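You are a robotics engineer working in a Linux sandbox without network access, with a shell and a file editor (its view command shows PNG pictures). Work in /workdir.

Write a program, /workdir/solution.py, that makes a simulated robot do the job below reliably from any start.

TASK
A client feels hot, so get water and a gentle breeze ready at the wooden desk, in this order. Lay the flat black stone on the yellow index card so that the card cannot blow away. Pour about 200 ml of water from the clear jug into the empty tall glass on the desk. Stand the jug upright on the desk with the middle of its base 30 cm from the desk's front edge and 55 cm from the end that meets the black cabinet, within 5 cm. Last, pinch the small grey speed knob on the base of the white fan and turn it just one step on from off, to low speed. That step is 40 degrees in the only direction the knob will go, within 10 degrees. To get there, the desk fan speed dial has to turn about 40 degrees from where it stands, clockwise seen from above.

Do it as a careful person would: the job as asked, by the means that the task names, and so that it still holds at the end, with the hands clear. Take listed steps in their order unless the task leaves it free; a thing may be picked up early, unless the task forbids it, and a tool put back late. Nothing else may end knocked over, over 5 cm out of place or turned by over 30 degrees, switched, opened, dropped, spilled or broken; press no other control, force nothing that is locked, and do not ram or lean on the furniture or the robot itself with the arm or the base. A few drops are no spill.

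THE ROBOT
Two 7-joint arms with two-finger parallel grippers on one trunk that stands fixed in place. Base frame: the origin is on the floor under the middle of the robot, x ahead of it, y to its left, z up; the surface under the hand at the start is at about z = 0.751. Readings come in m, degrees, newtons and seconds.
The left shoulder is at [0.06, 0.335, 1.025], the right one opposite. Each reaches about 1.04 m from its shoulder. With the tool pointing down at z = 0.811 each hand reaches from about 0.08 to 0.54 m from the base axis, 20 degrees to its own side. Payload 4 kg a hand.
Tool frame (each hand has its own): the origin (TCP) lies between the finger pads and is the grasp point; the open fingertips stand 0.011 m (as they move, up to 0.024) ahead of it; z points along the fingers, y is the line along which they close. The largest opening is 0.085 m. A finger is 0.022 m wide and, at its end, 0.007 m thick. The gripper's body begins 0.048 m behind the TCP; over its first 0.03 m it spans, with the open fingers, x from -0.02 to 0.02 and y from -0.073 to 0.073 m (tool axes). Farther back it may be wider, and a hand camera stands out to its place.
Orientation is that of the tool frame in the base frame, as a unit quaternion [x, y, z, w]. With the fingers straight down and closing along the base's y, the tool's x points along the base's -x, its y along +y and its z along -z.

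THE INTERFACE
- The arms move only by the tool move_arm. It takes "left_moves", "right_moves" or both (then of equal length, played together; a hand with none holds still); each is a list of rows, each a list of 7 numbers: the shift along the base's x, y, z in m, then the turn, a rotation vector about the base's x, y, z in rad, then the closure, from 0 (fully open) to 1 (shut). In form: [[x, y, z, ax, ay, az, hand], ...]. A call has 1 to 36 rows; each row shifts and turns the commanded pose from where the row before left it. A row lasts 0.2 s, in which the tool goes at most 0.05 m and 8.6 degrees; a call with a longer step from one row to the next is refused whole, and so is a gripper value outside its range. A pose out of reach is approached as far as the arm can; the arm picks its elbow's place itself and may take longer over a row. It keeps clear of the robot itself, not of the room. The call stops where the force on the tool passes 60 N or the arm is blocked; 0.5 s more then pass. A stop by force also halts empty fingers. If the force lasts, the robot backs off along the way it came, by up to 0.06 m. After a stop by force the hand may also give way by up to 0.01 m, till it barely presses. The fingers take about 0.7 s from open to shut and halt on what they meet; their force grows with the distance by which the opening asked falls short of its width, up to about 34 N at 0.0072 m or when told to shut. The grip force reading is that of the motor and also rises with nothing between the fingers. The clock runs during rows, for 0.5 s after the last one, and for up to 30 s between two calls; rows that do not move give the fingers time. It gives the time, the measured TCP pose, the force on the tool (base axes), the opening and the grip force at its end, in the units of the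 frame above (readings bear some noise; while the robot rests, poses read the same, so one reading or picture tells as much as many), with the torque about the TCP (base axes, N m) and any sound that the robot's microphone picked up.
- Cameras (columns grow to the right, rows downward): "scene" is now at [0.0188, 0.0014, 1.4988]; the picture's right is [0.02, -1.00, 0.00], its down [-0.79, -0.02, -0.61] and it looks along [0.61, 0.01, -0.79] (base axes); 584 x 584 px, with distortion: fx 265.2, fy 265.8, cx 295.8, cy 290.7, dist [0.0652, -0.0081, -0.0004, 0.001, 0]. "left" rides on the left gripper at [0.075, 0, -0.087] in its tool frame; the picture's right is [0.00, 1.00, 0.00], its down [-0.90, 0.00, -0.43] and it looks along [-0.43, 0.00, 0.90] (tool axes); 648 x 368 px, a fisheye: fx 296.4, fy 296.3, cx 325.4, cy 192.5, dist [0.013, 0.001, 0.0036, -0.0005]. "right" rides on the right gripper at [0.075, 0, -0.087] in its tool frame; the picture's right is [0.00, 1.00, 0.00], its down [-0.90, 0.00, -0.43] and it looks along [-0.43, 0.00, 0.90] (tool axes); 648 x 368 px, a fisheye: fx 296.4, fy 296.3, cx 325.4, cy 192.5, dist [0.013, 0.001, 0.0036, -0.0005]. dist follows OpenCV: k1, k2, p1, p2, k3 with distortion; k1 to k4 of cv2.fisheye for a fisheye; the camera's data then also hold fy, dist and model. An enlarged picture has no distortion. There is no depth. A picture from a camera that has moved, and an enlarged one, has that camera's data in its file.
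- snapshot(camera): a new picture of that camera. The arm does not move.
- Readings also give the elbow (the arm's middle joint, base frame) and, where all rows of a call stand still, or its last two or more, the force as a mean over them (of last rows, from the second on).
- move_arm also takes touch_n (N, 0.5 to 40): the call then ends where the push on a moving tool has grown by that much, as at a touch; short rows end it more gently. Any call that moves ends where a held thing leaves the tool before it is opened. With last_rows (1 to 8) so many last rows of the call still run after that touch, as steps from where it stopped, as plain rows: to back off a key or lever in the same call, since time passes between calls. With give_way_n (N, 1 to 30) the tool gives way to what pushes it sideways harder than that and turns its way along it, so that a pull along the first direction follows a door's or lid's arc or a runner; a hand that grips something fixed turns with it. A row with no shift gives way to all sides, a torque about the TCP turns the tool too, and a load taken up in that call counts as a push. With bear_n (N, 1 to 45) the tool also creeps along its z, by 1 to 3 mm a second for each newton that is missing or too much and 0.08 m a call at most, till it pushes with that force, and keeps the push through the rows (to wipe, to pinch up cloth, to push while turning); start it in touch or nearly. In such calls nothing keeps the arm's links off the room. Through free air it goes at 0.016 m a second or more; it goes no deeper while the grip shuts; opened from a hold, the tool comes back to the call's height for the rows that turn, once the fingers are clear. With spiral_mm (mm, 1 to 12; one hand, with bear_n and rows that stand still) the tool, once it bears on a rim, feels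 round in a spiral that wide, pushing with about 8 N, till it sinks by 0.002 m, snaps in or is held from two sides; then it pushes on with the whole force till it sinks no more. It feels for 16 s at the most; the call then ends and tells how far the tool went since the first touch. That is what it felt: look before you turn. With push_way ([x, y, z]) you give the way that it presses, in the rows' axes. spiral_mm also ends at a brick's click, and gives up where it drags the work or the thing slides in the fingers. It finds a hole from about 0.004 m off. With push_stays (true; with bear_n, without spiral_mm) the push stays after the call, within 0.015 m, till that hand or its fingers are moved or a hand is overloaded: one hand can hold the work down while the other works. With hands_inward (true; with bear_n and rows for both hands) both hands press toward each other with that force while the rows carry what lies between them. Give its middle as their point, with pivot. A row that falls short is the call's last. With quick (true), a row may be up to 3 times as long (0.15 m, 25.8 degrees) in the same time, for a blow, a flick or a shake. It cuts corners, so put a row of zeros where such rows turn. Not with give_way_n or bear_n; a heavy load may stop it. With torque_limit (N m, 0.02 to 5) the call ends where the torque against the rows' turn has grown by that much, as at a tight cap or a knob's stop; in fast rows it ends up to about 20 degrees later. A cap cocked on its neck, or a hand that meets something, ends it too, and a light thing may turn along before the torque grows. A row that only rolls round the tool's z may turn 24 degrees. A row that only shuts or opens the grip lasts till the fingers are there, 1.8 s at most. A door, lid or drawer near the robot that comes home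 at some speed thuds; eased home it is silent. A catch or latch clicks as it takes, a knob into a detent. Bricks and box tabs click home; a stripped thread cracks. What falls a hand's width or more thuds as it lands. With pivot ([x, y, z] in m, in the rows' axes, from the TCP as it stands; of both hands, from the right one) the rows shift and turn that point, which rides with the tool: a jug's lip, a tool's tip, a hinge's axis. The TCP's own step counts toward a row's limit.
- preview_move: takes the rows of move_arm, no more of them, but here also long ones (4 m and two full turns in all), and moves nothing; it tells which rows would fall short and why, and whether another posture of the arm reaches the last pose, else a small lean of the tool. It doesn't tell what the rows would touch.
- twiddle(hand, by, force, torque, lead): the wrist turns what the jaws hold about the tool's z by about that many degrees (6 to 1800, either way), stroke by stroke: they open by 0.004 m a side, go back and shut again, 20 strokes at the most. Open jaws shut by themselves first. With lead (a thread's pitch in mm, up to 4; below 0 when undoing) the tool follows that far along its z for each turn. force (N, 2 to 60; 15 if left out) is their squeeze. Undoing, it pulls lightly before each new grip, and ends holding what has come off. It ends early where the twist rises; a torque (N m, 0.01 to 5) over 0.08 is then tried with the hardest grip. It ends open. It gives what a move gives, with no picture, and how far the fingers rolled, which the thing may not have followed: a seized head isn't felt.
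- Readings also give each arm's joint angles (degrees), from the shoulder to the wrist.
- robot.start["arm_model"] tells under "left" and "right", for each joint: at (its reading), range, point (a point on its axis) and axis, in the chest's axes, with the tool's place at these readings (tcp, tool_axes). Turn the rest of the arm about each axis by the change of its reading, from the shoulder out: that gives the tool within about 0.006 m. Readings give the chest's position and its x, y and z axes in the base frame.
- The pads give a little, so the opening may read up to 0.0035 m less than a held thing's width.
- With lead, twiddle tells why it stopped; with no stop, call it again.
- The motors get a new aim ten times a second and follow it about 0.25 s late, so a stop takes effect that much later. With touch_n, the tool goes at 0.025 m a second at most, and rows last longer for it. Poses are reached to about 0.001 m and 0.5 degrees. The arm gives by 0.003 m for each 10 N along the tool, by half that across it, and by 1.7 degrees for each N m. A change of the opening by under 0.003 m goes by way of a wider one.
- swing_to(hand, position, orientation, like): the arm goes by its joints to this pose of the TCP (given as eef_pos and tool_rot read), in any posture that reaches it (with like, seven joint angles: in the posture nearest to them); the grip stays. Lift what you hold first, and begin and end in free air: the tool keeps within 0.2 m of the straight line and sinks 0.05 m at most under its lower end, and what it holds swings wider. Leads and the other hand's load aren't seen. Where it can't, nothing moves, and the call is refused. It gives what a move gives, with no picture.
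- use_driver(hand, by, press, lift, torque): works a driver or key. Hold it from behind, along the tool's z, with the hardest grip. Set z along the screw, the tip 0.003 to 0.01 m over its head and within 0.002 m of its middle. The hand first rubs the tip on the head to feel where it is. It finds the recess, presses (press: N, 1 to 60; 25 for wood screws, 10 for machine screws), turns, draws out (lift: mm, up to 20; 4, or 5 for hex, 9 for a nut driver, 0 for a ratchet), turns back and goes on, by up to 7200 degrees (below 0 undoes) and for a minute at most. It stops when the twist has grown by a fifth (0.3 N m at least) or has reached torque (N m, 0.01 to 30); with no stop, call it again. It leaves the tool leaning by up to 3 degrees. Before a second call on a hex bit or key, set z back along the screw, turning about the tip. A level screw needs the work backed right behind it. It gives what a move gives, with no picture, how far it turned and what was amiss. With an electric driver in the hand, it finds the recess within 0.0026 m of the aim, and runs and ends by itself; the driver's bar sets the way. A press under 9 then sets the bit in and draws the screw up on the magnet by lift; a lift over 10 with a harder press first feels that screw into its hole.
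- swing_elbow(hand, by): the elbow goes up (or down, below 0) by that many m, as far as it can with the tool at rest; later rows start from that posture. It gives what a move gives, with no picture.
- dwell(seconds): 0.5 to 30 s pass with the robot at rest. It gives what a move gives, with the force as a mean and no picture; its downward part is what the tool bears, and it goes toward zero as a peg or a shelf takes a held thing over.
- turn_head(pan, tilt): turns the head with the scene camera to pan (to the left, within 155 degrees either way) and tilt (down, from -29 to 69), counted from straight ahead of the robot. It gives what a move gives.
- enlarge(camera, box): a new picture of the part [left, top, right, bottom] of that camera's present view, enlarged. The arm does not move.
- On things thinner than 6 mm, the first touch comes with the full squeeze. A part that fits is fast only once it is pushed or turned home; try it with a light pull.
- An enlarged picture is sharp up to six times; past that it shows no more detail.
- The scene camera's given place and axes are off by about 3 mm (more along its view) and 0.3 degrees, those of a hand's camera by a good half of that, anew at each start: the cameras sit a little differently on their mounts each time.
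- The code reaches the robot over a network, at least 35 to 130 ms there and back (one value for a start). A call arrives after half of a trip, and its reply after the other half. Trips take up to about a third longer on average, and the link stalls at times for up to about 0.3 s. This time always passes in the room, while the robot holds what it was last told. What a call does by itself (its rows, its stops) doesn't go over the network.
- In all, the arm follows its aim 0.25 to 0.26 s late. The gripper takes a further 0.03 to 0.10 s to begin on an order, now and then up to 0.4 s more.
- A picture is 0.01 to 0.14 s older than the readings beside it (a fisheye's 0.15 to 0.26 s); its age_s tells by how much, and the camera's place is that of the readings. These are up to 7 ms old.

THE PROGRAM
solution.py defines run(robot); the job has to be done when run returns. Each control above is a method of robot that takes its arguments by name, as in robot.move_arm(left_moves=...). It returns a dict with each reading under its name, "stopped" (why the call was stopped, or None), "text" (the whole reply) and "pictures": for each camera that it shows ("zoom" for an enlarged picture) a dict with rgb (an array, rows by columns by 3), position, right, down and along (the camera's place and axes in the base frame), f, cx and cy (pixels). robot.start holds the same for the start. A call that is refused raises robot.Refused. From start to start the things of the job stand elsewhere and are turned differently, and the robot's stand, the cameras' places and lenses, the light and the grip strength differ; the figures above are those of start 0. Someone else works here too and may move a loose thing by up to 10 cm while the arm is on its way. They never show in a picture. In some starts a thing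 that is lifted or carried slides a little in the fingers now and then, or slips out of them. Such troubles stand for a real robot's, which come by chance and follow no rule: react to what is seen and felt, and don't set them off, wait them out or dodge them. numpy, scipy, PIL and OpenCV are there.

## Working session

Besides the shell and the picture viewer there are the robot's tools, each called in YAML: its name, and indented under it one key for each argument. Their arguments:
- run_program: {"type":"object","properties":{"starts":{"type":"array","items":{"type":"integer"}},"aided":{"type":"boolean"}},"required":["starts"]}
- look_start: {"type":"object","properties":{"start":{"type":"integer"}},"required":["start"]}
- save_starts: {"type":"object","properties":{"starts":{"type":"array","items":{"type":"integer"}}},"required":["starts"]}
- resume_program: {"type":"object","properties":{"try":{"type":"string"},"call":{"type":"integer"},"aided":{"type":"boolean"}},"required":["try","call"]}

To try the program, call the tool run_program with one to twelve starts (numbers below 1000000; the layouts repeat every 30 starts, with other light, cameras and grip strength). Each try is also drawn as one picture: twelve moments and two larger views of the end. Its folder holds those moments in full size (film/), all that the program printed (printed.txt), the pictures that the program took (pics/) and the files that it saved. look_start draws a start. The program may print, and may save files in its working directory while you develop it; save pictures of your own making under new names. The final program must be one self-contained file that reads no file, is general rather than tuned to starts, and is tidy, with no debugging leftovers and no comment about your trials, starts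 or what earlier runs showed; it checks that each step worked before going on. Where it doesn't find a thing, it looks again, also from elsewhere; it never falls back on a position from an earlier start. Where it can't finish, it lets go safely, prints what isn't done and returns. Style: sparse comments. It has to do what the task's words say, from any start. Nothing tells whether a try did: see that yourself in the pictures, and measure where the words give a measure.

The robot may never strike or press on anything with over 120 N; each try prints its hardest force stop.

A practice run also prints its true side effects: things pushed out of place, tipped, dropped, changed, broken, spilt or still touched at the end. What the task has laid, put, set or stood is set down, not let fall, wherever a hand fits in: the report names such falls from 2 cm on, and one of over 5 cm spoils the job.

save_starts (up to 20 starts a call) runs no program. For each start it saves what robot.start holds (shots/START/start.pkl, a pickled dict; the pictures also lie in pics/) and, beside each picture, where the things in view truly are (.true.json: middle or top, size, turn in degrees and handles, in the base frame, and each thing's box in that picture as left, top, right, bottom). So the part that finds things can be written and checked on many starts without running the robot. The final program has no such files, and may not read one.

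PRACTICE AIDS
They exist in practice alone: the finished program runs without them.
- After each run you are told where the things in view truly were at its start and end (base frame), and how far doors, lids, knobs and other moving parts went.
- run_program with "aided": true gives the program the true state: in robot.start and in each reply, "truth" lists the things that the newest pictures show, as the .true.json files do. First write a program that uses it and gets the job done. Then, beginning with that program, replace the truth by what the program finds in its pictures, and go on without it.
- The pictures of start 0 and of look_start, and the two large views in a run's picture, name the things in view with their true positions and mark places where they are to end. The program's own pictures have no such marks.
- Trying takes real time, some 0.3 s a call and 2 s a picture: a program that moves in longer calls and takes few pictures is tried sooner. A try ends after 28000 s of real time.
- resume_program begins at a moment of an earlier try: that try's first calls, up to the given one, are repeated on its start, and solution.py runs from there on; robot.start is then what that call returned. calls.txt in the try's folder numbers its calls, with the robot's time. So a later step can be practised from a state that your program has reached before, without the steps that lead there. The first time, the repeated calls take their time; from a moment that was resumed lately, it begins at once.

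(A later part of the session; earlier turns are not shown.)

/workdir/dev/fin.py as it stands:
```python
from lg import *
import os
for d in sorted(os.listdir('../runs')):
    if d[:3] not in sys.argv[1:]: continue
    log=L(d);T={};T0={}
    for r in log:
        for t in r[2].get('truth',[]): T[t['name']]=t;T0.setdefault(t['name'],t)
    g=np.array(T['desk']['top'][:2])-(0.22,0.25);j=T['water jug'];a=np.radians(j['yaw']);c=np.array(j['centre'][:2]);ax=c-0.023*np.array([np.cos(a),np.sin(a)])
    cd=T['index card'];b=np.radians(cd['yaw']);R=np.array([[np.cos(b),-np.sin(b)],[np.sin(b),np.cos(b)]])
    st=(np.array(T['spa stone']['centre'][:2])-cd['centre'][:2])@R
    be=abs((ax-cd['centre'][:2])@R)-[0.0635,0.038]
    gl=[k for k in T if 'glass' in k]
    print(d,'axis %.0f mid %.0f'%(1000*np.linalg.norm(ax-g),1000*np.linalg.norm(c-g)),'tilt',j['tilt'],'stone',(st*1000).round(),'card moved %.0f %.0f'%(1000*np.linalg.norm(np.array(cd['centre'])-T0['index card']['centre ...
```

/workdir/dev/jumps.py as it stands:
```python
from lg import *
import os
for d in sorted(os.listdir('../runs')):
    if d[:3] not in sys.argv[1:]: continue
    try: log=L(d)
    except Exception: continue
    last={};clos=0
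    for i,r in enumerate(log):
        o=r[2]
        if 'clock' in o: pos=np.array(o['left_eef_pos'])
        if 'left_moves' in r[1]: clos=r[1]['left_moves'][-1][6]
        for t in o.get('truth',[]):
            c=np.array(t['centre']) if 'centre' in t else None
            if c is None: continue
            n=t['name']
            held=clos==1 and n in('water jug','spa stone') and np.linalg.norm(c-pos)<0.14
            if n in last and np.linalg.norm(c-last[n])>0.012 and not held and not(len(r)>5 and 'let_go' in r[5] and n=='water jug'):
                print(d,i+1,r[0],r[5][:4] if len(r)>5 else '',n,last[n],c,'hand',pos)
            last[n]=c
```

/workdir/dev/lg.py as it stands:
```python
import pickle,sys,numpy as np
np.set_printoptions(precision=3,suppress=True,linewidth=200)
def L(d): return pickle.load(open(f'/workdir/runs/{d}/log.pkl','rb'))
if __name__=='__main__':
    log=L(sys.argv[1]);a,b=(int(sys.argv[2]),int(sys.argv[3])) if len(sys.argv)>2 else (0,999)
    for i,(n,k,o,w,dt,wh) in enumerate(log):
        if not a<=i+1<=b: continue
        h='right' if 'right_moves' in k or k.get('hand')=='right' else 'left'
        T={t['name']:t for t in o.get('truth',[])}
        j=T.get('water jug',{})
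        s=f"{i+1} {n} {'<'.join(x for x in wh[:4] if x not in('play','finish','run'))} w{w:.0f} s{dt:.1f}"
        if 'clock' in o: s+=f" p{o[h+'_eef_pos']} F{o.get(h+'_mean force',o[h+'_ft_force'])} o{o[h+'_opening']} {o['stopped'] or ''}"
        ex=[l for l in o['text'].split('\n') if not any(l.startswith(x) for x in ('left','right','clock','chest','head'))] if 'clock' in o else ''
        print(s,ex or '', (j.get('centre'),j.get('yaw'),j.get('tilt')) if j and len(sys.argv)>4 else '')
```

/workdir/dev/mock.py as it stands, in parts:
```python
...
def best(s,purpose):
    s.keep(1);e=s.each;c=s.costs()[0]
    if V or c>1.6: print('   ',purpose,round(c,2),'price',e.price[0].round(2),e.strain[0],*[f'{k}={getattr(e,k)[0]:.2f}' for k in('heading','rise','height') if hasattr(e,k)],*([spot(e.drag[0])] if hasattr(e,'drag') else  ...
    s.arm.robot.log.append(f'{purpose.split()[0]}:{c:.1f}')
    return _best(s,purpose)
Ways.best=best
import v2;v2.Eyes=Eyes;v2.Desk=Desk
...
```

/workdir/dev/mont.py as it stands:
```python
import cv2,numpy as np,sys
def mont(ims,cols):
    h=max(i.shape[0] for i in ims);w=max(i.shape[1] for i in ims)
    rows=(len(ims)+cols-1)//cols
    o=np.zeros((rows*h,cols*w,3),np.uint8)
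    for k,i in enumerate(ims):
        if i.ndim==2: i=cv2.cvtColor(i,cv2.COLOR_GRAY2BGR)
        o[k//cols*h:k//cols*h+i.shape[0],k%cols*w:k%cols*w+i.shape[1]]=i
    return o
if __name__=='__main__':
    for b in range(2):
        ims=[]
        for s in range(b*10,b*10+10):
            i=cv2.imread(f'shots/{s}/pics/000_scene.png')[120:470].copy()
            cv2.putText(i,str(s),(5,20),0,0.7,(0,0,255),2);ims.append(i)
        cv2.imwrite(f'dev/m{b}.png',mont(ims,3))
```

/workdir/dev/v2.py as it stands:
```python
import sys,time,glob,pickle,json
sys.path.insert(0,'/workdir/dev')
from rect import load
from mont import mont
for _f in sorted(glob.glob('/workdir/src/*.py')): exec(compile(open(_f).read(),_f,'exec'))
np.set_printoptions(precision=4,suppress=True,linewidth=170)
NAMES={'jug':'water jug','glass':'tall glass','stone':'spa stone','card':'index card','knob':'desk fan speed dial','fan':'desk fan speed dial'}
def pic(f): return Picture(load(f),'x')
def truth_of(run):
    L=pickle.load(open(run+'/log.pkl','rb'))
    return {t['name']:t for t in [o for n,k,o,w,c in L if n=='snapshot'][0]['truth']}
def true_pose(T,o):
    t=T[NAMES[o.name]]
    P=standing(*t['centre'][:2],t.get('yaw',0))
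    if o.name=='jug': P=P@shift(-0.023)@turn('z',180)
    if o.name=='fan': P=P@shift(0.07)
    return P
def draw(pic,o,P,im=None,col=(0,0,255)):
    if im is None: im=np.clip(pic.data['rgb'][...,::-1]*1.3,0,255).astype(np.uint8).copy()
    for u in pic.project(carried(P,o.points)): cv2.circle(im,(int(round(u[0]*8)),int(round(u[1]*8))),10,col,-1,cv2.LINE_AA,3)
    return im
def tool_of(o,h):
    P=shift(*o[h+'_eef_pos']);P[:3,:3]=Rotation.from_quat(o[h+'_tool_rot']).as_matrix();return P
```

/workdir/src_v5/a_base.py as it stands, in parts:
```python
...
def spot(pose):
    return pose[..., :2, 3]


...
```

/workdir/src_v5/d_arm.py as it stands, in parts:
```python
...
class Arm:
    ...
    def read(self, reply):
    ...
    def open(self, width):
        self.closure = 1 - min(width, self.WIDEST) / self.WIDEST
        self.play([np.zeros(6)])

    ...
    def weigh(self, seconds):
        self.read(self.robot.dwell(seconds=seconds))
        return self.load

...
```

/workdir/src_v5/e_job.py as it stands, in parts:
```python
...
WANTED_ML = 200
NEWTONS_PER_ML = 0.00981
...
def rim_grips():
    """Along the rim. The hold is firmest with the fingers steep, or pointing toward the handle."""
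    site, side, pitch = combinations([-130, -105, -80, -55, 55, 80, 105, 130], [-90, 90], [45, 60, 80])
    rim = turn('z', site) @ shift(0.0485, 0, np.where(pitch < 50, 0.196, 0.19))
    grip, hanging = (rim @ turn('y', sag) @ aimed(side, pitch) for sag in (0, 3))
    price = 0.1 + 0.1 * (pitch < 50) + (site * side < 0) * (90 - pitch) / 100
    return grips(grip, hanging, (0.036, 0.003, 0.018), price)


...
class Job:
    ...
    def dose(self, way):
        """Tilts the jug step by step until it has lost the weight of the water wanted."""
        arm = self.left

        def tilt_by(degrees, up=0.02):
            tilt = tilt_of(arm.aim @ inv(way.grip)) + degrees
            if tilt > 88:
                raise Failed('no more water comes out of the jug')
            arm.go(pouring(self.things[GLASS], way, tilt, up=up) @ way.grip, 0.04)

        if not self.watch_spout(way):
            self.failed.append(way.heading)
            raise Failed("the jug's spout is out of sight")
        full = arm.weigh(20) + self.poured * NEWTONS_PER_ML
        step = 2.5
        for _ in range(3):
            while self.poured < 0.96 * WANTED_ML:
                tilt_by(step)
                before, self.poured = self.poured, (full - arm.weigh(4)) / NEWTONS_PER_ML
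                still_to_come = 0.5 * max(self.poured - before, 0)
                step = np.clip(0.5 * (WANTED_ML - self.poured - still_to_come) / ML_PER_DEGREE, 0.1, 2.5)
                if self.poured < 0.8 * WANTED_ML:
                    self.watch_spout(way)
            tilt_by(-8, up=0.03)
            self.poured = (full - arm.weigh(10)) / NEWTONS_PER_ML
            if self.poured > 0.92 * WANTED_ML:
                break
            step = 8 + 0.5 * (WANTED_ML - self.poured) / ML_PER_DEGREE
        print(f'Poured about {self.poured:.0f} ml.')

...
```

```bash
cd /workdir/dev; python fin.py 015; python rims.py 015; python jumps.py 015 | grep -v wipe | cut -c1-200; grep -v "held scene\|see glass" ../runs/015_start514663/debug.txt | cut -c1-190 | sed -n 14,34p
```

```text
015_start1188 axis 28 mid 37 tilt 0 stone [-10.  -2.] card moved 0 0 jug-card 64 jug-stone 128
015_start158717 axis 32 mid 48 tilt 1 stone [24.  0.] card moved 39 1 jug-card 32 jug-stone 121
015_start286502 axis 6 mid 24 tilt 0 stone [0. 1.] card moved 0 0 jug-card 184 jug-stone 252
015_start43329 axis 6 mid 28 tilt 0 stone [2. 5.] card moved 0 0 jug-card 178 jug-stone 211
015_start514663 axis 20 mid 38 tilt 0 stone [6. 2.] card moved 37 -3 jug-card 56 jug-stone 102
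015_start536440 axis 13 mid 35 tilt 0 stone [-1. -2.] card moved 0 0 jug-card 139 jug-stone 211
015_start57317 axis 28 mid 37 tilt 2 stone [24. -3.] card moved 42 -1 jug-card 31 jug-stone 119
015_start628235 axis 7 mid 30 tilt 0 stone [-1. -3.] card moved 0 0 jug-card 200 jug-stone 250
015_start72704 axis 1 mid 23 tilt 0 stone [-1. -0.] card moved 0 0 jug-card 67 jug-stone 125
015_start733950 axis 3 mid 20 tilt 0 stone [-2. -1.] card moved 0 1 jug-card 193 jug-stone 248
015_start924848 axis 1 mid 23 tilt 0 stone [1. 0.] card moved 0 0 jug-card 110 jug-stone 148
015_start953913 axis 23 mid 39 tilt 1 stone [18.  0.] card moved 40 1 jug-card 34 jug-stone 117
015_start1188  60 x0.83 site  101 to spout  p46 z196 g32 o12 drag0.10 | sag   3 swing  -4 yaw   6 z199 foot 16 F 15| sag   5 swing  -5 yaw   6 z199 foot 43 F 14
015_start158717  86 x0.86 site  130 to handle p45 z199 g34 o11 drag0.16 | sag   2 swing  -2 yaw   1 z199 foot 21 F 15| sag   2 swing  -5 yaw   3 z201 foot 42 F 16
015_start286502  59 x0.77 site  102 to spout  p61 z190 g34 o9 drag0.13 | sag   2 swing  -2 yaw   0 z192 foot 22 F 16| sag   2 swing  -2 yaw   1 z193 foot 46 F 15
015_start43329  61 x0.72 site  -53 to handle p45 z196 g25 o9 drag0.00 | sag   7 swing  -4 yaw  -0 z198 foot 30 F 14| sag   8 swing  -3 yaw  -0 z198 foot 45 F 14
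015_start514663  80 x0.68 site  130 to handle p60 z191 g23 o9 drag0.00 | sag   9 swing   1 yaw  -1 z224 foot -1 F -0
015_start514663 115 x0.66 site  132 to handle p45 z197 g24 o12 drag0.00 | sag   6 swing  -4 yaw   5 z206 foot 25 F 15| sag   7 swing  -3 yaw   5 z206 foot 39 F 14
015_start536440  59 x0.73 site  -82 to handle p46 z198 g26 o10 drag0.00 | sag   6 swing  -3 yaw   2 z199 foot 28 F 16| sag   8 swing  -4 yaw   2 z201 foot 39 F 15
015_start57317  86 x0.85 site  129 to handle p45 z198 g21 o11 drag0.12 | sag   7 swing  -4 yaw   3 z202 foot 11 F 15| sag   8 swing  -4 yaw   2 z204 foot 38 F 15
015_start628235  59 x0.77 site   79 to handle p60 z191 g30 o8 drag0.10 | sag   2 swing  -0 yaw  -0 z191 foot 22 F 15| sag   4 swing  -1 yaw  -1 z191 foot 45 F 15
015_start72704  59 x0.87 site  -59 to spout  p45 z199 g40 o11 drag0.25 | sag   3 swing  -4 yaw   6 z200 foot 18 F 15| sag   3 swing  -4 yaw   7 z204 foot 41 F 15
015_start733950  60 x0.80 site  127 to spout  p60 z191 g22 o9 drag0.13 | sag  10 swing  -2 yaw  -5 z218 foot 26 F 16| sag  11 swing  -2 yaw  -5 z219 foot 24 F 15
015_start924848  60 x0.78 site  -76 to spout  p60 z191 g26 o8 drag0.12 | sag   7 swing -11 yaw  -0 z195 foot 10 F 14| sag   8 swing -10 yaw   0 z201 foot 34 F 14
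015_start953913  86 x0.66 site  -81 to handle p60 z191 g33 o9 drag0.00 | sag   3 swing  -0 yaw  -1 z189 foot 44 F 14| sag   5 swing  -2 yaw  -1 z196 foot 40 F 14
[44]   see stone left 0.8 [0.4522 0.2877] 51.9
[51] set the stone down 0.2 price 0.04 [ 0.   0.   0.   0.4  0.   0.   0.  -0. ] rise=0.00 height=0.04 target [0.537 0.122] -16
[54]   see card left 0.5 [0.5309 0.1276] 7.5
[70]   see stone scene 0.99 [0.5331 0.1225] -7.2
[71]   see card scene 0.89 [0.5293 0.122 ] 4.3
[72]   see jug scene 0.73 [0.7162 0.1009] 44.7
[73] move the jug 0.94 price 0.6 [0.   0.   0.   0.44 0.   0.38 0.   0.02] rise=0.00 height=0.04 drag [0. 0.] target [0.535 0.282] -160
[77]   see jug left 0.85 [0.7254 0.106 ] 48.1
[107]   see jug scene 0.71 [0.6944 0.0872] 45.6
[108] move the jug 0.96 price 0.76 [ 0.    0.    0.    0.44  0.    0.    0.   -0.  ] rise=0.00 height=0.04 drag [0. 0.] target [0.535 0.282] -140
[112]   see jug left 0.78 [0.703  0.0917] 47.9
[120]   felt lean [8. 2.] foot [0.68  0.075 0.791] False
[120] set the jug down 0.87 price 0.56 [0.   0.   0.   0.44 0.   0.   0.33 0.03] rise=0.00 height=0.04 target [0.535 0.282] -140
[124]   felt lean [8. 2.] foot [0.534 0.28  0.805] True
[140]   see jug scene 0.79 [0.5316 0.2694] -142.3
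[141] pour 0.27 price 0.08 [0.   0.   0.   0.42 0.   0.   0.02 0.11] heading=-210.00 rise=0.10 height=0.04 drag [0. 0.]
[145]   see jug left 0.65 [0.5363 0.2773] -141.7
[153] pour 0.12 price 0.05 [0.   0.12 0.   0.17 0.   0.   0.   0.16] heading=-190.00 rise=0.10 height=0.04
[199] set the jug down 0.09 price 0.03 [ 0.    0.    0.    0.23  0.04  0.    0.   -0.  ] rise=0.10 height=0.07 target [0.505 0.019] -160
[202] set the jug down 0.27 price 0.04 [0.   0.   0.   0.27 0.35 0.   0.13 0.16] rise=0.10 height=0.07 target [0.505 0.019] -180
[227]   see jug scene 0.88 [0.5049 0.0264] 176.9
```

```bash
cd /workdir/dev; python inhand.py 015_start514663 | head -22 | cut -c1-175; for s in 536440 628235 953913; do python - $s <<'E'
import sys
from lg import *
from inhand import jug_true
from v2 import tilt_of
log=L('015_start'+sys.argv[1]);w=[(k['seconds'],-o['left_mean force'][2],[t for t in o['truth'] if t['name']=='water jug']) for n,k,o,*_ in log if n=='dwell']
print(sys.argv[1],' '.join(f"{(w[0][1]-x[1])/0.00981:.0f}({x[0]}s,{x[2][0]['tilt'] if x[2] else ''})" for x in w))
E
done
```

```text
015_start514663
  80 pinch      o9.3 tool-rot [0. 0. 0.] tcp in jug [-28.  34. 191.] lean fwd/side [0. 0.] foot -0 F-0.6 T [ 0.2  -0.16  0.23] g23.4
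  81 take       o8.7 tool-rot [-1.  1. -1.] tcp in jug [-28.  34. 192.] lean fwd/side [2. 1.] foot -1 F-12.8 T [-0.19 -0.1  -0.11] g24.2
  82 take       o8.7 tool-rot [-1.  1. -1.] tcp in jug [-29.  34. 192.] lean fwd/side [2. 2.] foot -1 F-12.5 T [-0.23 -0.22 -0.22] g23.5
  83 take       o4.3 tool-rot [-7. -0. -5.] tcp in jug [-23.  47. 224.] lean fwd/side [5. 5.] foot -1 F-0.8 T [-0.11  0.09  0.06] g21.8
  84 pinch      o4.3 tool-rot [-7. -1. -5.] tcp in jug [-23.  46. 224.] lean fwd/side [4. 5.] foot -1 F0.1 T [-0.11  0.12  0.07] g22.6
  85 holds      o4.3 tool-rot [-7. -1. -5.] tcp in jug [-23.  46. 224.] lean fwd/side [4. 5.] foot -1 F0.1 T [-0.1   0.09  0.08] g21.4
  86 clear      o4.3 tool-rot [-6.  0. -5.] tcp in jug [-23.  45. 224.] lean fwd/side [4. 4.] foot -0 F-0.2 T [-0.13  0.04  0.03] g21.7
  87 let_go     o4.3 tool-rot [-6.  0. -5.] tcp in jug [-23.  45. 225.] lean fwd/side [5. 4.] foot -0 F0.3 T [-0.08  0.1   0.07] g21.9
  88 let_go     o4.3 tool-rot [-6.  0. -5.] tcp in jug [-23.  45. 225.] lean fwd/side [4. 4.] foot -0 F0.0 T [-0.13  0.04  0.03] g21.9
  89 let_go     o4.3 tool-rot [-6. -0. -5.] tcp in jug [-22.  47. 224.] lean fwd/side [4. 4.] foot -0 F-0.3 T [-0.09 -0.02  0.03] g22.1
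  90 let_go     o4.3 tool-rot [-6.  0. -5.] tcp in jug [-24.  46. 225.] lean fwd/side [4. 4.] foot -1 F-0.6 T [-0.07  0.04  0.06] g21.7
  91 let_go     o4.3 tool-rot [-6.  0. -5.] tcp in jug [-24.  46. 225.] lean fwd/side [4. 4.] foot -1 F-0.9 T [-0.1   0.03  0.06] g21.5
  92 let_go     o4.3 tool-rot [-5.  0. -5.] tcp in jug [-23.  45. 224.] lean fwd/side [4. 4.] foot -0 F0.9 T [-0.11  0.04  0.09] g21.7
  93 let_go     o4.3 tool-rot [-6.  1. -5.] tcp in jug [-24.  45. 225.] lean fwd/side [4. 3.] foot -1 F0.1 T [-0.1   0.05  0.04] g22.1
  94 let_go     o4.3 tool-rot [-5.  0. -4.] tcp in jug [-23.  45. 225.] lean fwd/side [3. 3.] foot 0 F0.7 T [-0.12  0.01  0.05] g22.0
  95 let_go     o4.3 tool-rot [-4.  2. -4.] tcp in jug [-24.  43. 226.] lean fwd/side [4. 2.] foot -0 F-3.5 T [-0.06 -0.03  0.06] g22.2
 115 pinch      o12.1 tool-rot [0. 0. 0.] tcp in jug [-29.  32. 197.] lean fwd/side [0. 0.] foot -0 F2.5 T [ 0.16 -0.31  0.29] g23.5
 116 take       o11.1 tool-rot [-1.  1. -1.] tcp in jug [-29.  32. 199.] lean fwd/side [2. 1.] foot -1 F-10.4 T [ 0.19 -0.4   0.13] g23.8
 117 take       o11.1 tool-rot [-1.  1. -1.] tcp in jug [-29.  32. 198.] lean fwd/side [2. 2.] foot -1 F-12.1 T [-0.23 -0.31 -0.25] g23.5
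 118 take       o9.7 tool-rot [-7.  5. -0.] tcp in jug [-31.  32. 206.] lean fwd/side [ 6. -0.] foot 25 F-15.3 T [-0.32 -0.22 -0.34] g23.6
 119 pinch      o9.7 tool-rot [-8.  4. -1.] tcp in jug [-30.  34. 205.] lean fwd/side [6. 1.] foot 26 F-15.3 T [-0.33 -0.26 -0.31] g23.4
536440 0(20s,54) 4(4s,56) 13(4s,58) 14(4s,61) 3(4s,63) 17(4s,66) 46(4s,68) 118(4s,70) 162(4s,71) 163(4s,71) 182(4s,72) 187(4s,72) 214(4s,72) 218(10s,64)
628235 0(20s,56) -2(4s,59) -3(4s,61) -8(4s,64) -9(4s,66) 49(4s,68) 110(4s,70) 164(4s,71) 175(4s,71) 172(4s,72) 191(4s,72) 189(4s,72) 222(4s,73) 215(10s,65)
953913 0(20s,56) 7(4s,59) -18(4s,61) 1(4s,64) -17(4s,66) 43(4s,69) 124(4s,71) 173(4s,71) 197(4s,71) 176(10s,64) 194(4s,71) 187(10s,64)Exception ignored on flushing sys.stdout:
BrokenPipeError: [Errno 32] Broken pipe
```

```bash
cd /workdir; python - <<'E'
def sub(f,a,b,n=1):
    s=open(f).read(); assert s.count(a)==n,(f,a,s.count(a)); open(f,'w').write(s.replace(a,b))
e='src/e_job.py'
sub(e,'''"""Along the rim. The hold is firmest with the fingers steep, or pointing toward the handle."""''',
 '''"""Along the rim. The hold is firmest away from the handle, with the fingers steep or pointing toward it."""''')
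sub(e,"price = 0.1 + 0.1 * (pitch < 50) + (site * side < 0) * (90 - pitch) / 100","price = 0.1 + 0.1 * (pitch < 50) + ((site * side < 0) + (abs(site) > 120)) * (90 - pitch) / 100")
sub(e,"((site * side < 0) + (abs(site) > 120)) * (90 - pitch) / 100","0.3 * (abs(site) > 120) + (site * side < 0) * (90 - pitch) / 100")
sub(e,"full = arm.weigh(20)","full = arm.weigh(30)")
sub(e,"while self.poured < 0.96 * WANTED_ML:","while self.poured < 0.945 * WANTED_ML:")
sub(e,"""                before, self.poured = self.poured, (full - arm.weigh(4)) / NEWTONS_PER_ML
""","""                before = self.poured
                self.poured = (full - arm.weigh(4 if before < 0.4 * WANTED_ML else 12)) / NEWTONS_PER_ML
""")
sub(e,"(full - arm.weigh(10))","(full - arm.weigh(20))")
m='dev/mock.py'
sub(m,"    s.arm.robot.log.append(f'{purpose.split()[0]}:{c:.1f}')","""    s.arm.robot.log.append(f'{purpose.split()[0]}:{c:.1f}')
    if purpose=='move the jug':
        g=e.grip[0];site=np.degrees(np.arctan2(g[1,3],g[0,3]));s.arm.robot.log.append(f"(site {site:.0f} {'spout' if g[0,2]>0 else 'handle'} p{np.degrees(np.arcsin(-g[2,2])):.0f} drag {norm(spot(e.drag[0])):.2f})")""")
E
bash dev/build.sh; sed -n '/def dose/,/print/p' src/e_job.py; cd dev; (python mock.py 17 0 7 14 > /tmp/m1.txt 2>&1 &) ; python mock.py 13 5 2 18 8 > /tmp/m2.txt 2>&1; sleep 10; cat /tmp/m1.txt /tmp/m2.txt | grep -v "^Poured\|^All done" | sed 's/ worst.*//; s/ q \[.*//; s/  */ /g' | cut -c1-190
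```

```text
1190 solution.py
    def dose(self, way):
        """Tilts the jug step by step until it has lost the weight of the water wanted."""
        arm = self.left

        def tilt_by(degrees, up=0.02):
            tilt = tilt_of(arm.aim @ inv(way.grip)) + degrees
            if tilt > 88:
                raise Failed('no more water comes out of the jug')
            arm.go(pouring(self.things[GLASS], way, tilt, up=up) @ way.grip, 0.04)

        if not self.watch_spout(way):
            self.failed.append(way.heading)
            raise Failed("the jug's spout is out of sight")
        full = arm.weigh(30) + self.poured * NEWTONS_PER_ML
        step = 2.5
        for _ in range(3):
            while self.poured < 0.945 * WANTED_ML:
                tilt_by(step)
                before = self.poured
                self.poured = (full - arm.weigh(4 if before < 0.4 * WANTED_ML else 12)) / NEWTONS_PER_ML
                still_to_come = 0.5 * max(self.poured - before, 0)
                step = np.clip(0.5 * (WANTED_ML - self.poured - still_to_come) / ML_PER_DEGREE, 0.1, 2.5)
                if self.poured < 0.8 * WANTED_ML:
                    self.watch_spout(way)
            tilt_by(-8, up=0.03)
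            self.poured = (full - arm.weigh(20)) / NEWTONS_PER_ML
            if self.poured > 0.92 * WANTED_ML:
                break
            step = 8 + 0.5 * (WANTED_ML - self.poured) / ML_PER_DEGREE
        print(f'Poured about {self.poured:.0f} ml.')
17 stone[ 0.36 -0. ]177 card[0.55 0.02]-111 jug[0.88 0.09]101 glass[ 0.41 -0.21]-83
 slide:0.2 lay:0.3 set:0.2 move:1.3 (site 105 handle p45 drag 0.13) set:0.6 pour:0.3 pour:0.2 set:0.2 reach:0.2 | ml 193 goal 0.024 card 0.028 stone 0.116 [24. 0.]
0 stone[0.3 0.34]-54 card[0.65 0.24]118 jug[0.82 0.05]-9 glass[0.29 0.02]56
 lay:0.6 set:0.2 move:1.4 (site 105 spout p60 drag 0.17) set:0.6 pour:0.3 pour:0.1 set:0.1 reach:0.2 | ml 193 goal 0.005 card 0.186 stone 0.242 [-0. 0.]
7 stone[ 0.46 -0.02]151 card[0.51 0.21]169 jug[0.71 0.07]85 glass[ 0.33 -0.29]179
 lay:0.3 set:0.2 move:1.3 (site 105 handle p60 drag 0.00) set:1.1 pour:0.8 pour:0.3 set:0.1 reach:0.2 | ml 193 goal 0.005 card 0.122 stone 0.163 [0. 0.]
14 stone[0.35 0.2 ]71 card[0.64 0.09]-10 jug[0.9 0.02]-75 glass[ 0.37 -0.32]-132
 move the jug 2.13 price 1.76 [ 0. 0. 0. 0.41 0. 0.45 0. -0. ] rise=0.00 height=0.04 [-0.23 -0.09] [ 0.65 -0.06] -120
 lay:0.3 set:0.2 move:2.1 (site -55 spout p45 drag 0.25) set:0.8 pour:0.5 pour:0.4 set:0.1 reach:0.2 | ml 193 goal 0.005 card 0.066 stone 0.122 [-0. 0.]
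13 stone[0.45 0.29]-117 card[0.52 0.09]7 jug[0.72 0.11]48 glass[0.27 0.04]-132
 slide:0.2 lay:0.3 set:0.2 move:1.2 (site 130 handle p60 drag 0.00) set:0.6 pour:0.3 pour:0.1 set:0.1 reach:0.2 | ml 193 goal 0.024 card 0.066 stone 0.116 [8. 0.]
5 stone[0.38 0.12]-50 card[0.52 0.3 ]-24 jug[0.82 0.11]114 glass[ 0.34 -0.23]101
 lay:0.3 set:0.2 move:1.0 (site 80 handle p60 drag 0.10) set:0.4 pour:0.3 pour:0.2 set:0.1 reach:0.2 | ml 193 goal 0.005 card 0.204 stone 0.256 [-0. -0.]
2 stone[0.38 0.06]10 card[0.73 0.17]-83 jug[ 0.79 -0.05]1 glass[ 0.29 -0.14]-34
 lay:0.3 set:0.2 move:1.4 (site 105 spout p60 drag 0.13) set:0.5 pour:0.3 pour:0.3 set:0.1 reach:0.2 | ml 193 goal 0.005 card 0.178 stone 0.246 [-0. 0.]
18 stone[ 0.34 -0.01]125 card[0.66 0.08]-119 jug[0.86 0.06]26 glass[ 0.47 -0.24]-173
 move the jug 2.45 price 1.57 [0. 0. 0. 0.42 0. 0.62 0. 0.57] rise=0.00 height=0.04 [-0.11 -0.04] [0.53 0.17] -40
 lay:0.3 set:0.2 move:2.5 (site 80 spout p45 drag 0.12) set:1.1 pour:0.4 pour:0.3 set:0.1 reach:0.3 | ml 193 goal 0.018 card 0.060 stone 0.135 [-8. 0.]
8 stone[0.33 0.26]-39 card[0.55 0.24]158 jug[0.82 0.03]-78 glass[0.3 0.01]78
 lay:0.4 set:0.3 move:1.3 (site -80 spout p60 drag 0.13) set:0.5 pour:0.3 pour:0.2 set:0.2 reach:0.2 | ml 193 goal 0.005 card 0.110 stone 0.148 [-0. -0.]
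```

```bash
cd /workdir; awk 'length>120 {print FILENAME": "FNR": "length}' src/*.py; wc -l src/*.py solution.py; ls runs | tail -20
```

```text
    85 src/a_base.py
   197 src/b_vision.py
    68 src/c_desk.py
   263 src/d_arm.py
   577 src/e_job.py
  1190 solution.py
  2380 total
014_start489936
014_start502503
014_start57317
014_start705193
014_start731261
014_start748905
014_start915754
014_start922501
015_start1188
015_start158717
015_start286502
015_start43329
015_start514663
015_start536440
015_start57317
015_start628235
015_start72704
015_start733950
015_start924848
015_start953913
```

```bash
cd /workdir; cat src/a_base.py src/b_vision.py
```

```text
"""Weights the card with the stone, pours a glass of water, stands the jug in its place and sets the fan to low."""
from contextlib import suppress
from dataclasses import dataclass
from types import SimpleNamespace

import cv2
import numpy as np
from numpy.linalg import inv, norm
from scipy import ndimage, stats
from scipy.spatial.transform import Rotation

DESK = 0.751
RNG = np.random.default_rng(0)


class Failed(Exception):
    """A step could not be done."""


# Poses are 4 x 4 matrices, or stacks of them. Angles are in degrees.

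def shift(x=0.0, y=0.0, z=0.0):
    offset = np.stack(np.broadcast_arrays(x, y, z), -1)
    pose = np.tile(np.eye(4), offset.shape[:-1] + (1, 1))
    pose[..., :3, 3] = offset
    return pose


def turn(axis, degrees):
    i, j = {'x': (1, 2), 'y': (2, 0), 'z': (0, 1)}[axis]
    angle = np.radians(degrees)
    pose = shift(np.zeros_like(angle))
    pose[..., i, i] = pose[..., j, j] = np.cos(angle)
    pose[..., j, i], pose[..., i, j] = np.sin(angle), -np.sin(angle)
    return pose


def standing(x, y, heading=0.0):
    return shift(x, y, DESK) @ turn('z', heading)


def aimed(heading, pitch):
    """The tool pointing along heading and down by pitch, its camera on top."""
    return turn('z', heading) @ turn('y', pitch + 90) @ turn('z', 180)


def place(pose):
    return pose[..., :3, 3]


def spot(pose):
    return pose[..., :2, 3]


def heading_of(pose):
    return np.degrees(np.arctan2(pose[..., 1, 0], pose[..., 0, 0]))


def tilt_of(pose):
    return np.degrees(np.arccos(min(pose[2, 2], 1)))


def wrapped(degrees, period=360):
    return (degrees + period / 2) % period - period / 2


def carried(pose, points):
    return points @ np.swapaxes(pose[..., :3, :3], -1, -2) + place(pose)[..., None, :]


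def twist(start, end):
    """The shift and the rotation vector that lead from one pose to another."""
    spin = Rotation.from_matrix(end[..., :3, :3] @ np.swapaxes(start[..., :3, :3], -1, -2)).as_rotvec()
    return np.concatenate([place(end) - place(start), spin], -1)


def twisted(pose, by):
    moved = np.array(np.broadcast_to(pose, by.shape[:-1] + (4, 4)))
    moved[..., :3, :3] = Rotation.from_rotvec(by[..., 3:]).as_matrix() @ moved[..., :3, :3]
    moved[..., :3, 3] += by[..., :3]
    return moved


def combinations(*choices):
    return [grid.ravel() for grid in np.meshgrid(*choices, indexing='ij')]


# Seeing

@dataclass(eq=False)
class Thing:
    """A thing's outline (a dark line, or an edge with the lower shade inside) and its bulk as upright cylinders."""
    name: str
    points: np.ndarray
    shade: tuple
    contrast: float
    width: float
    enough: float
    line: bool = False
    period: float = 360
    farthest: float = 1.1
    bulk: tuple = ()  # x, y, radius, bottom, top


AROUND = np.linspace(-np.pi, np.pi, 48, endpoint=False)


def ring(radius, height, squash=1.0):
    return np.stack(np.broadcast_arrays(radius * np.cos(AROUND), squash * radius * np.sin(AROUND), height), -1)


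def oblong(length, width, height):
    corners = np.array([(-1, -1), (1, -1), (1, 1), (-1, 1), (-1, -1)]) * (length / 2, width / 2)
    sides = np.concatenate([np.linspace(a, b, 10)[1:-1] for a, b in zip(corners, corners[1:])])
    return np.column_stack([sides, np.full(len(sides), height)])


GREY = np.array([0.3, 0.5, 0.2])
DARK = np.log(50)
CARD_SIZE = np.array([0.127, 0.076])
JUG = Thing('jug', ring(0.0488 + 0.0131 * np.exp(-(AROUND / 0.346) ** 2), 0.209), GREY, 0.35, 0.003, 0.42, line=True,
            bulk=((0, 0, 0.062, 0, 0.21), (-0.085, 0, 0.028, 0.04, 0.19)))
GLASS = Thing('glass', ring(0.0332, 0.157), GREY, 0.35, 0.003, 0.42, line=True, period=0,
              bulk=((0, 0, 0.036, 0, 0.158),))
STONE = Thing('stone', ring(0.0375, 0.011, 0.755), (2, 0, -1), 0.9, 0.006, 0.62, period=180, farthest=0.82,
              bulk=((-0.009, 0, 0.029, 0, 0.032), (0.009, 0, 0.029, 0, 0.032)))
CARD = Thing('card', oblong(*CARD_SIZE, 0.002), (-0.5, -0.5, 1), 0.8, 0.005, 0.4, period=180,
             bulk=((-0.03, 0, 0.048, 0, 0.002), (0.03, 0, 0.048, 0, 0.002)))
FAN = Thing('fan', ring(0.108, 0.006), (1, 0, -1), 0.25, 0.006, 0.5, period=0,
            bulk=tuple((-0.02, y, 0.06, 0.12, 0.41) for y in (-0.085, 0, 0.085)))
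KNOB = Thing('knob', ring(0.0152, np.where(np.cos(AROUND) < 0, 0.036, 0.05)), GREY, 0.4, 0.002, 0.45, period=0)
MARK = Thing('mark', oblong(0.0075, 0.0022, 0.061), -GREY, 0.4, 0.0006, 0.45, period=180)
LIP = shift(0.062, 0, 0.209)


def cylinders(things):
    """The bulk of things at their poses, in the base frame."""
    return np.array([(*spot(pose @ shift(x, y)), radius, DESK + bottom, DESK + top)
                     for thing, pose in things.items() for x, y, radius, bottom, top in thing.bulk])


class Picture:
    def __init__(self, data, camera):
        self.data, self.camera = data, camera
        self.eye = np.array(data['position'], float)
        self.axes = np.array([data['right'], data['down'], data['along']], np.float32)
        self.light = np.log(data['rgb'].astype(np.float32) + 6)

    def project(self, points):
        data = self.data
        x, y, z = np.moveaxis((points - self.eye).astype(np.float32) @ self.axes.T, -1, 0)
        k = [float(value) for value in data.get('dist', ())]
        if data.get('model') == 'fisheye':
            radius = np.hypot(x, y) + 1e-9
            angle = np.arctan2(radius, z)
            scale = angle * np.polyval(k[::-1] + [1], angle ** 2) / radius
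        else:
            scale = 1 / np.maximum(z, 1e-3)
            if k:
                scale *= np.polyval([k[4], k[1], k[0], 1], np.minimum((x * x + y * y) * scale ** 2, 4))
        pixels = [data['f'] * x * scale + data['cx'], data.get('fy', data['f']) * y * scale + data['cy']]
        return np.stack(pixels, -1).astype(np.float32)

    def pixels_across(self, length, near):
        return length * self.data['f'] / max(0.1, norm(near - self.eye))

    def scorer(self, thing, near):
        """A function that tells, from 0 to 1, how much of the thing's outline shows at each of some poses."""
        reach = max(1.3, self.pixels_across(thing.width, near))
        image = cv2.GaussianBlur(self.light @ np.float32(thing.shade), (0, 0), 0.35 * reach)

        def score(poses):
            pixels = self.project(carried(poses, thing.points))
            along = np.roll(pixels, -1, 1) - np.roll(pixels, 1, 1)
            out = along[..., ::-1] * np.float32([-reach, reach]) / (np.hypot(along[..., :1], along[..., 1:]) + 1e-6)
            inner, outer = sample(image, pixels - out), sample(image, pixels + out)
            contrast = outer - inner
            if thing.line:  # against the dark a rim shows bright, or not at all
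                middle, beside = sample(image, pixels), np.maximum(inner, outer)
                contrast = np.maximum(np.minimum(inner, outer) - middle,
                                      (beside < DARK) * np.maximum(middle - beside, 0.05))
            return np.tanh(np.fmax(contrast, 0) / thing.contrast).mean(1)
        return score

    def matches(self, thing, near, reach, count=1):
        """The thing's likeliest poses on the desk within reach of a spot, as (score, pose)."""
        score = self.scorer(thing, centre_of(thing, near))
        pitch = thing.width * (0.8 if thing.line else 1.2)
        x, y = (np.arange(low, high, pitch) for low, high in zip(near - reach, near + reach))
        grid = np.column_stack(combinations(x, y, np.arange(0, 180, 15) if thing.period == 180 else [0]))
        scores = np.concatenate([score(standing(*part.T)) for part in np.array_split(grid, len(grid) // 5000 + 1)])
        found = []
        for _ in range(count):
            seed = grid[scores.argmax()]
            scores[norm(grid[:, :2] - seed[:2], axis=1) < 0.04] = 0
            step = np.array([pitch, pitch, 10 if thing.period else 0])
            trials = seed + RNG.uniform(-1, 1, (3000, 3)) * (1.5 * pitch, 1.5 * pitch, thing.period / 2)
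            best, top = climb(lambda values: score(standing(*values.T)), trials, step / 2)
            found.append((top, standing(*best)))
        return sorted(found, key=lambda each: -each[0])

    def find(self, thing, near, reach, hidden=0.0):
        """The thing's pose, or None. So large a share of its outline may be hidden."""
        score, pose = self.matches(thing, near, reach, 2 if reach > 0.05 else 1)[0]
        return pose if score > thing.enough * (1 - hidden) else None

    def find_held_jug(self, expected, tool):
        """The jug's pose in the fingers, where it may have swung a lot and slid a little, or None."""
        mouth = expected @ shift(z=LIP[2, 3])
        score = self.scorer(JUG, place(mouth))
        spread = np.array([0.008, 0.008, 0.008, 0.11, 0.11, 0.11])
        trials = spread * RNG.normal(size=(20000, 6))
        trials[:, :3] += np.cross(trials[:, 3:], place(mouth) - place(tool))

        def fit(changes):
            moves = twisted(mouth, changes) @ inv(mouth)
            slide = norm(place(moves @ tool) - place(tool), axis=1)
            return score(moves @ expected) - (slide / 0.045) ** 2 - (norm(changes[:, 3:], axis=1) / 0.9) ** 2

        best, top = climb(fit, trials, spread / 3, 20)
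        return twisted(mouth, best) @ inv(mouth) @ expected if top > 0.3 else None


def sample(image, pixels):
    return cv2.remap(image, pixels, None, cv2.INTER_LINEAR, borderValue=(np.nan,) * 4)


def centre_of(thing, near):
    return np.array([*near, DESK + thing.points[:, 2].mean()])


def climb(score, trials, step, rounds=14):
    """The best of the trials, bettered by ever smaller random steps, and its score."""
    for _ in range(rounds):
        best = trials[np.argsort(-score(trials))[:20]]
        trials = np.concatenate([best, np.repeat(best, 15, 0) + step * RNG.normal(size=(300, len(step)))])
        step = step * 0.02 ** (1 / rounds)
    scores = score(trials)
    return trials[scores.argmax()], scores.max()


class Eyes:
    def __init__(self, robot):
        self.robot, self.pan, self.head = robot, None, None

    def face(self, pan):
        if pan != self.pan:
            self.robot.turn_head(pan=pan, tilt=52)
            self.pan, self.head = pan, self.snapshot('scene')
        return self.head

    def snapshot(self, camera):
        return Picture(self.robot.snapshot(camera=camera)['pictures'][camera], camera)

    def enlarged(self, view, middle, half):
        size = np.array(view.light.shape[1::-1])
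        half = np.clip(half, 20, size.min() / 2)
        middle = np.clip(middle, half, size - half)
        box = [int(edge) for edge in (*(middle - half), *(middle + half))]
        return Picture(self.robot.enlarge(camera=view.camera, box=box)['pictures']['zoom'], view.camera)

    def overview(self):
        data = self.head.data
        return self.enlarged(self.head, (data['cx'], data['cy']), 0.78 * data['f'])

    def close_up(self, point, radius, view=None):
        view = view or self.head
        return self.enlarged(view, view.project(point), view.pixels_across(radius, point))

    def glance(self, thing, near, reach, view=None):
        radius = reach + norm(thing.points[:, :2], axis=1).max() + 0.02
        return self.close_up(centre_of(thing, near), radius, view).find(thing, near, reach)

    def search(self, thing, view):
        """Looks all over the desk, and then closely at the likeliest places."""
        picture = self.overview() if view is self.head else view
        middle, reach = np.array([(0.16 + thing.farthest) / 2, 0]), np.array([(thing.farthest - 0.16) / 2, 0.52])
        for _, guess in picture.matches(thing, middle, reach, 5):
            pose = self.glance(thing, spot(guess), 0.04, view)
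            if pose is not None:
                return pose
        return None
```

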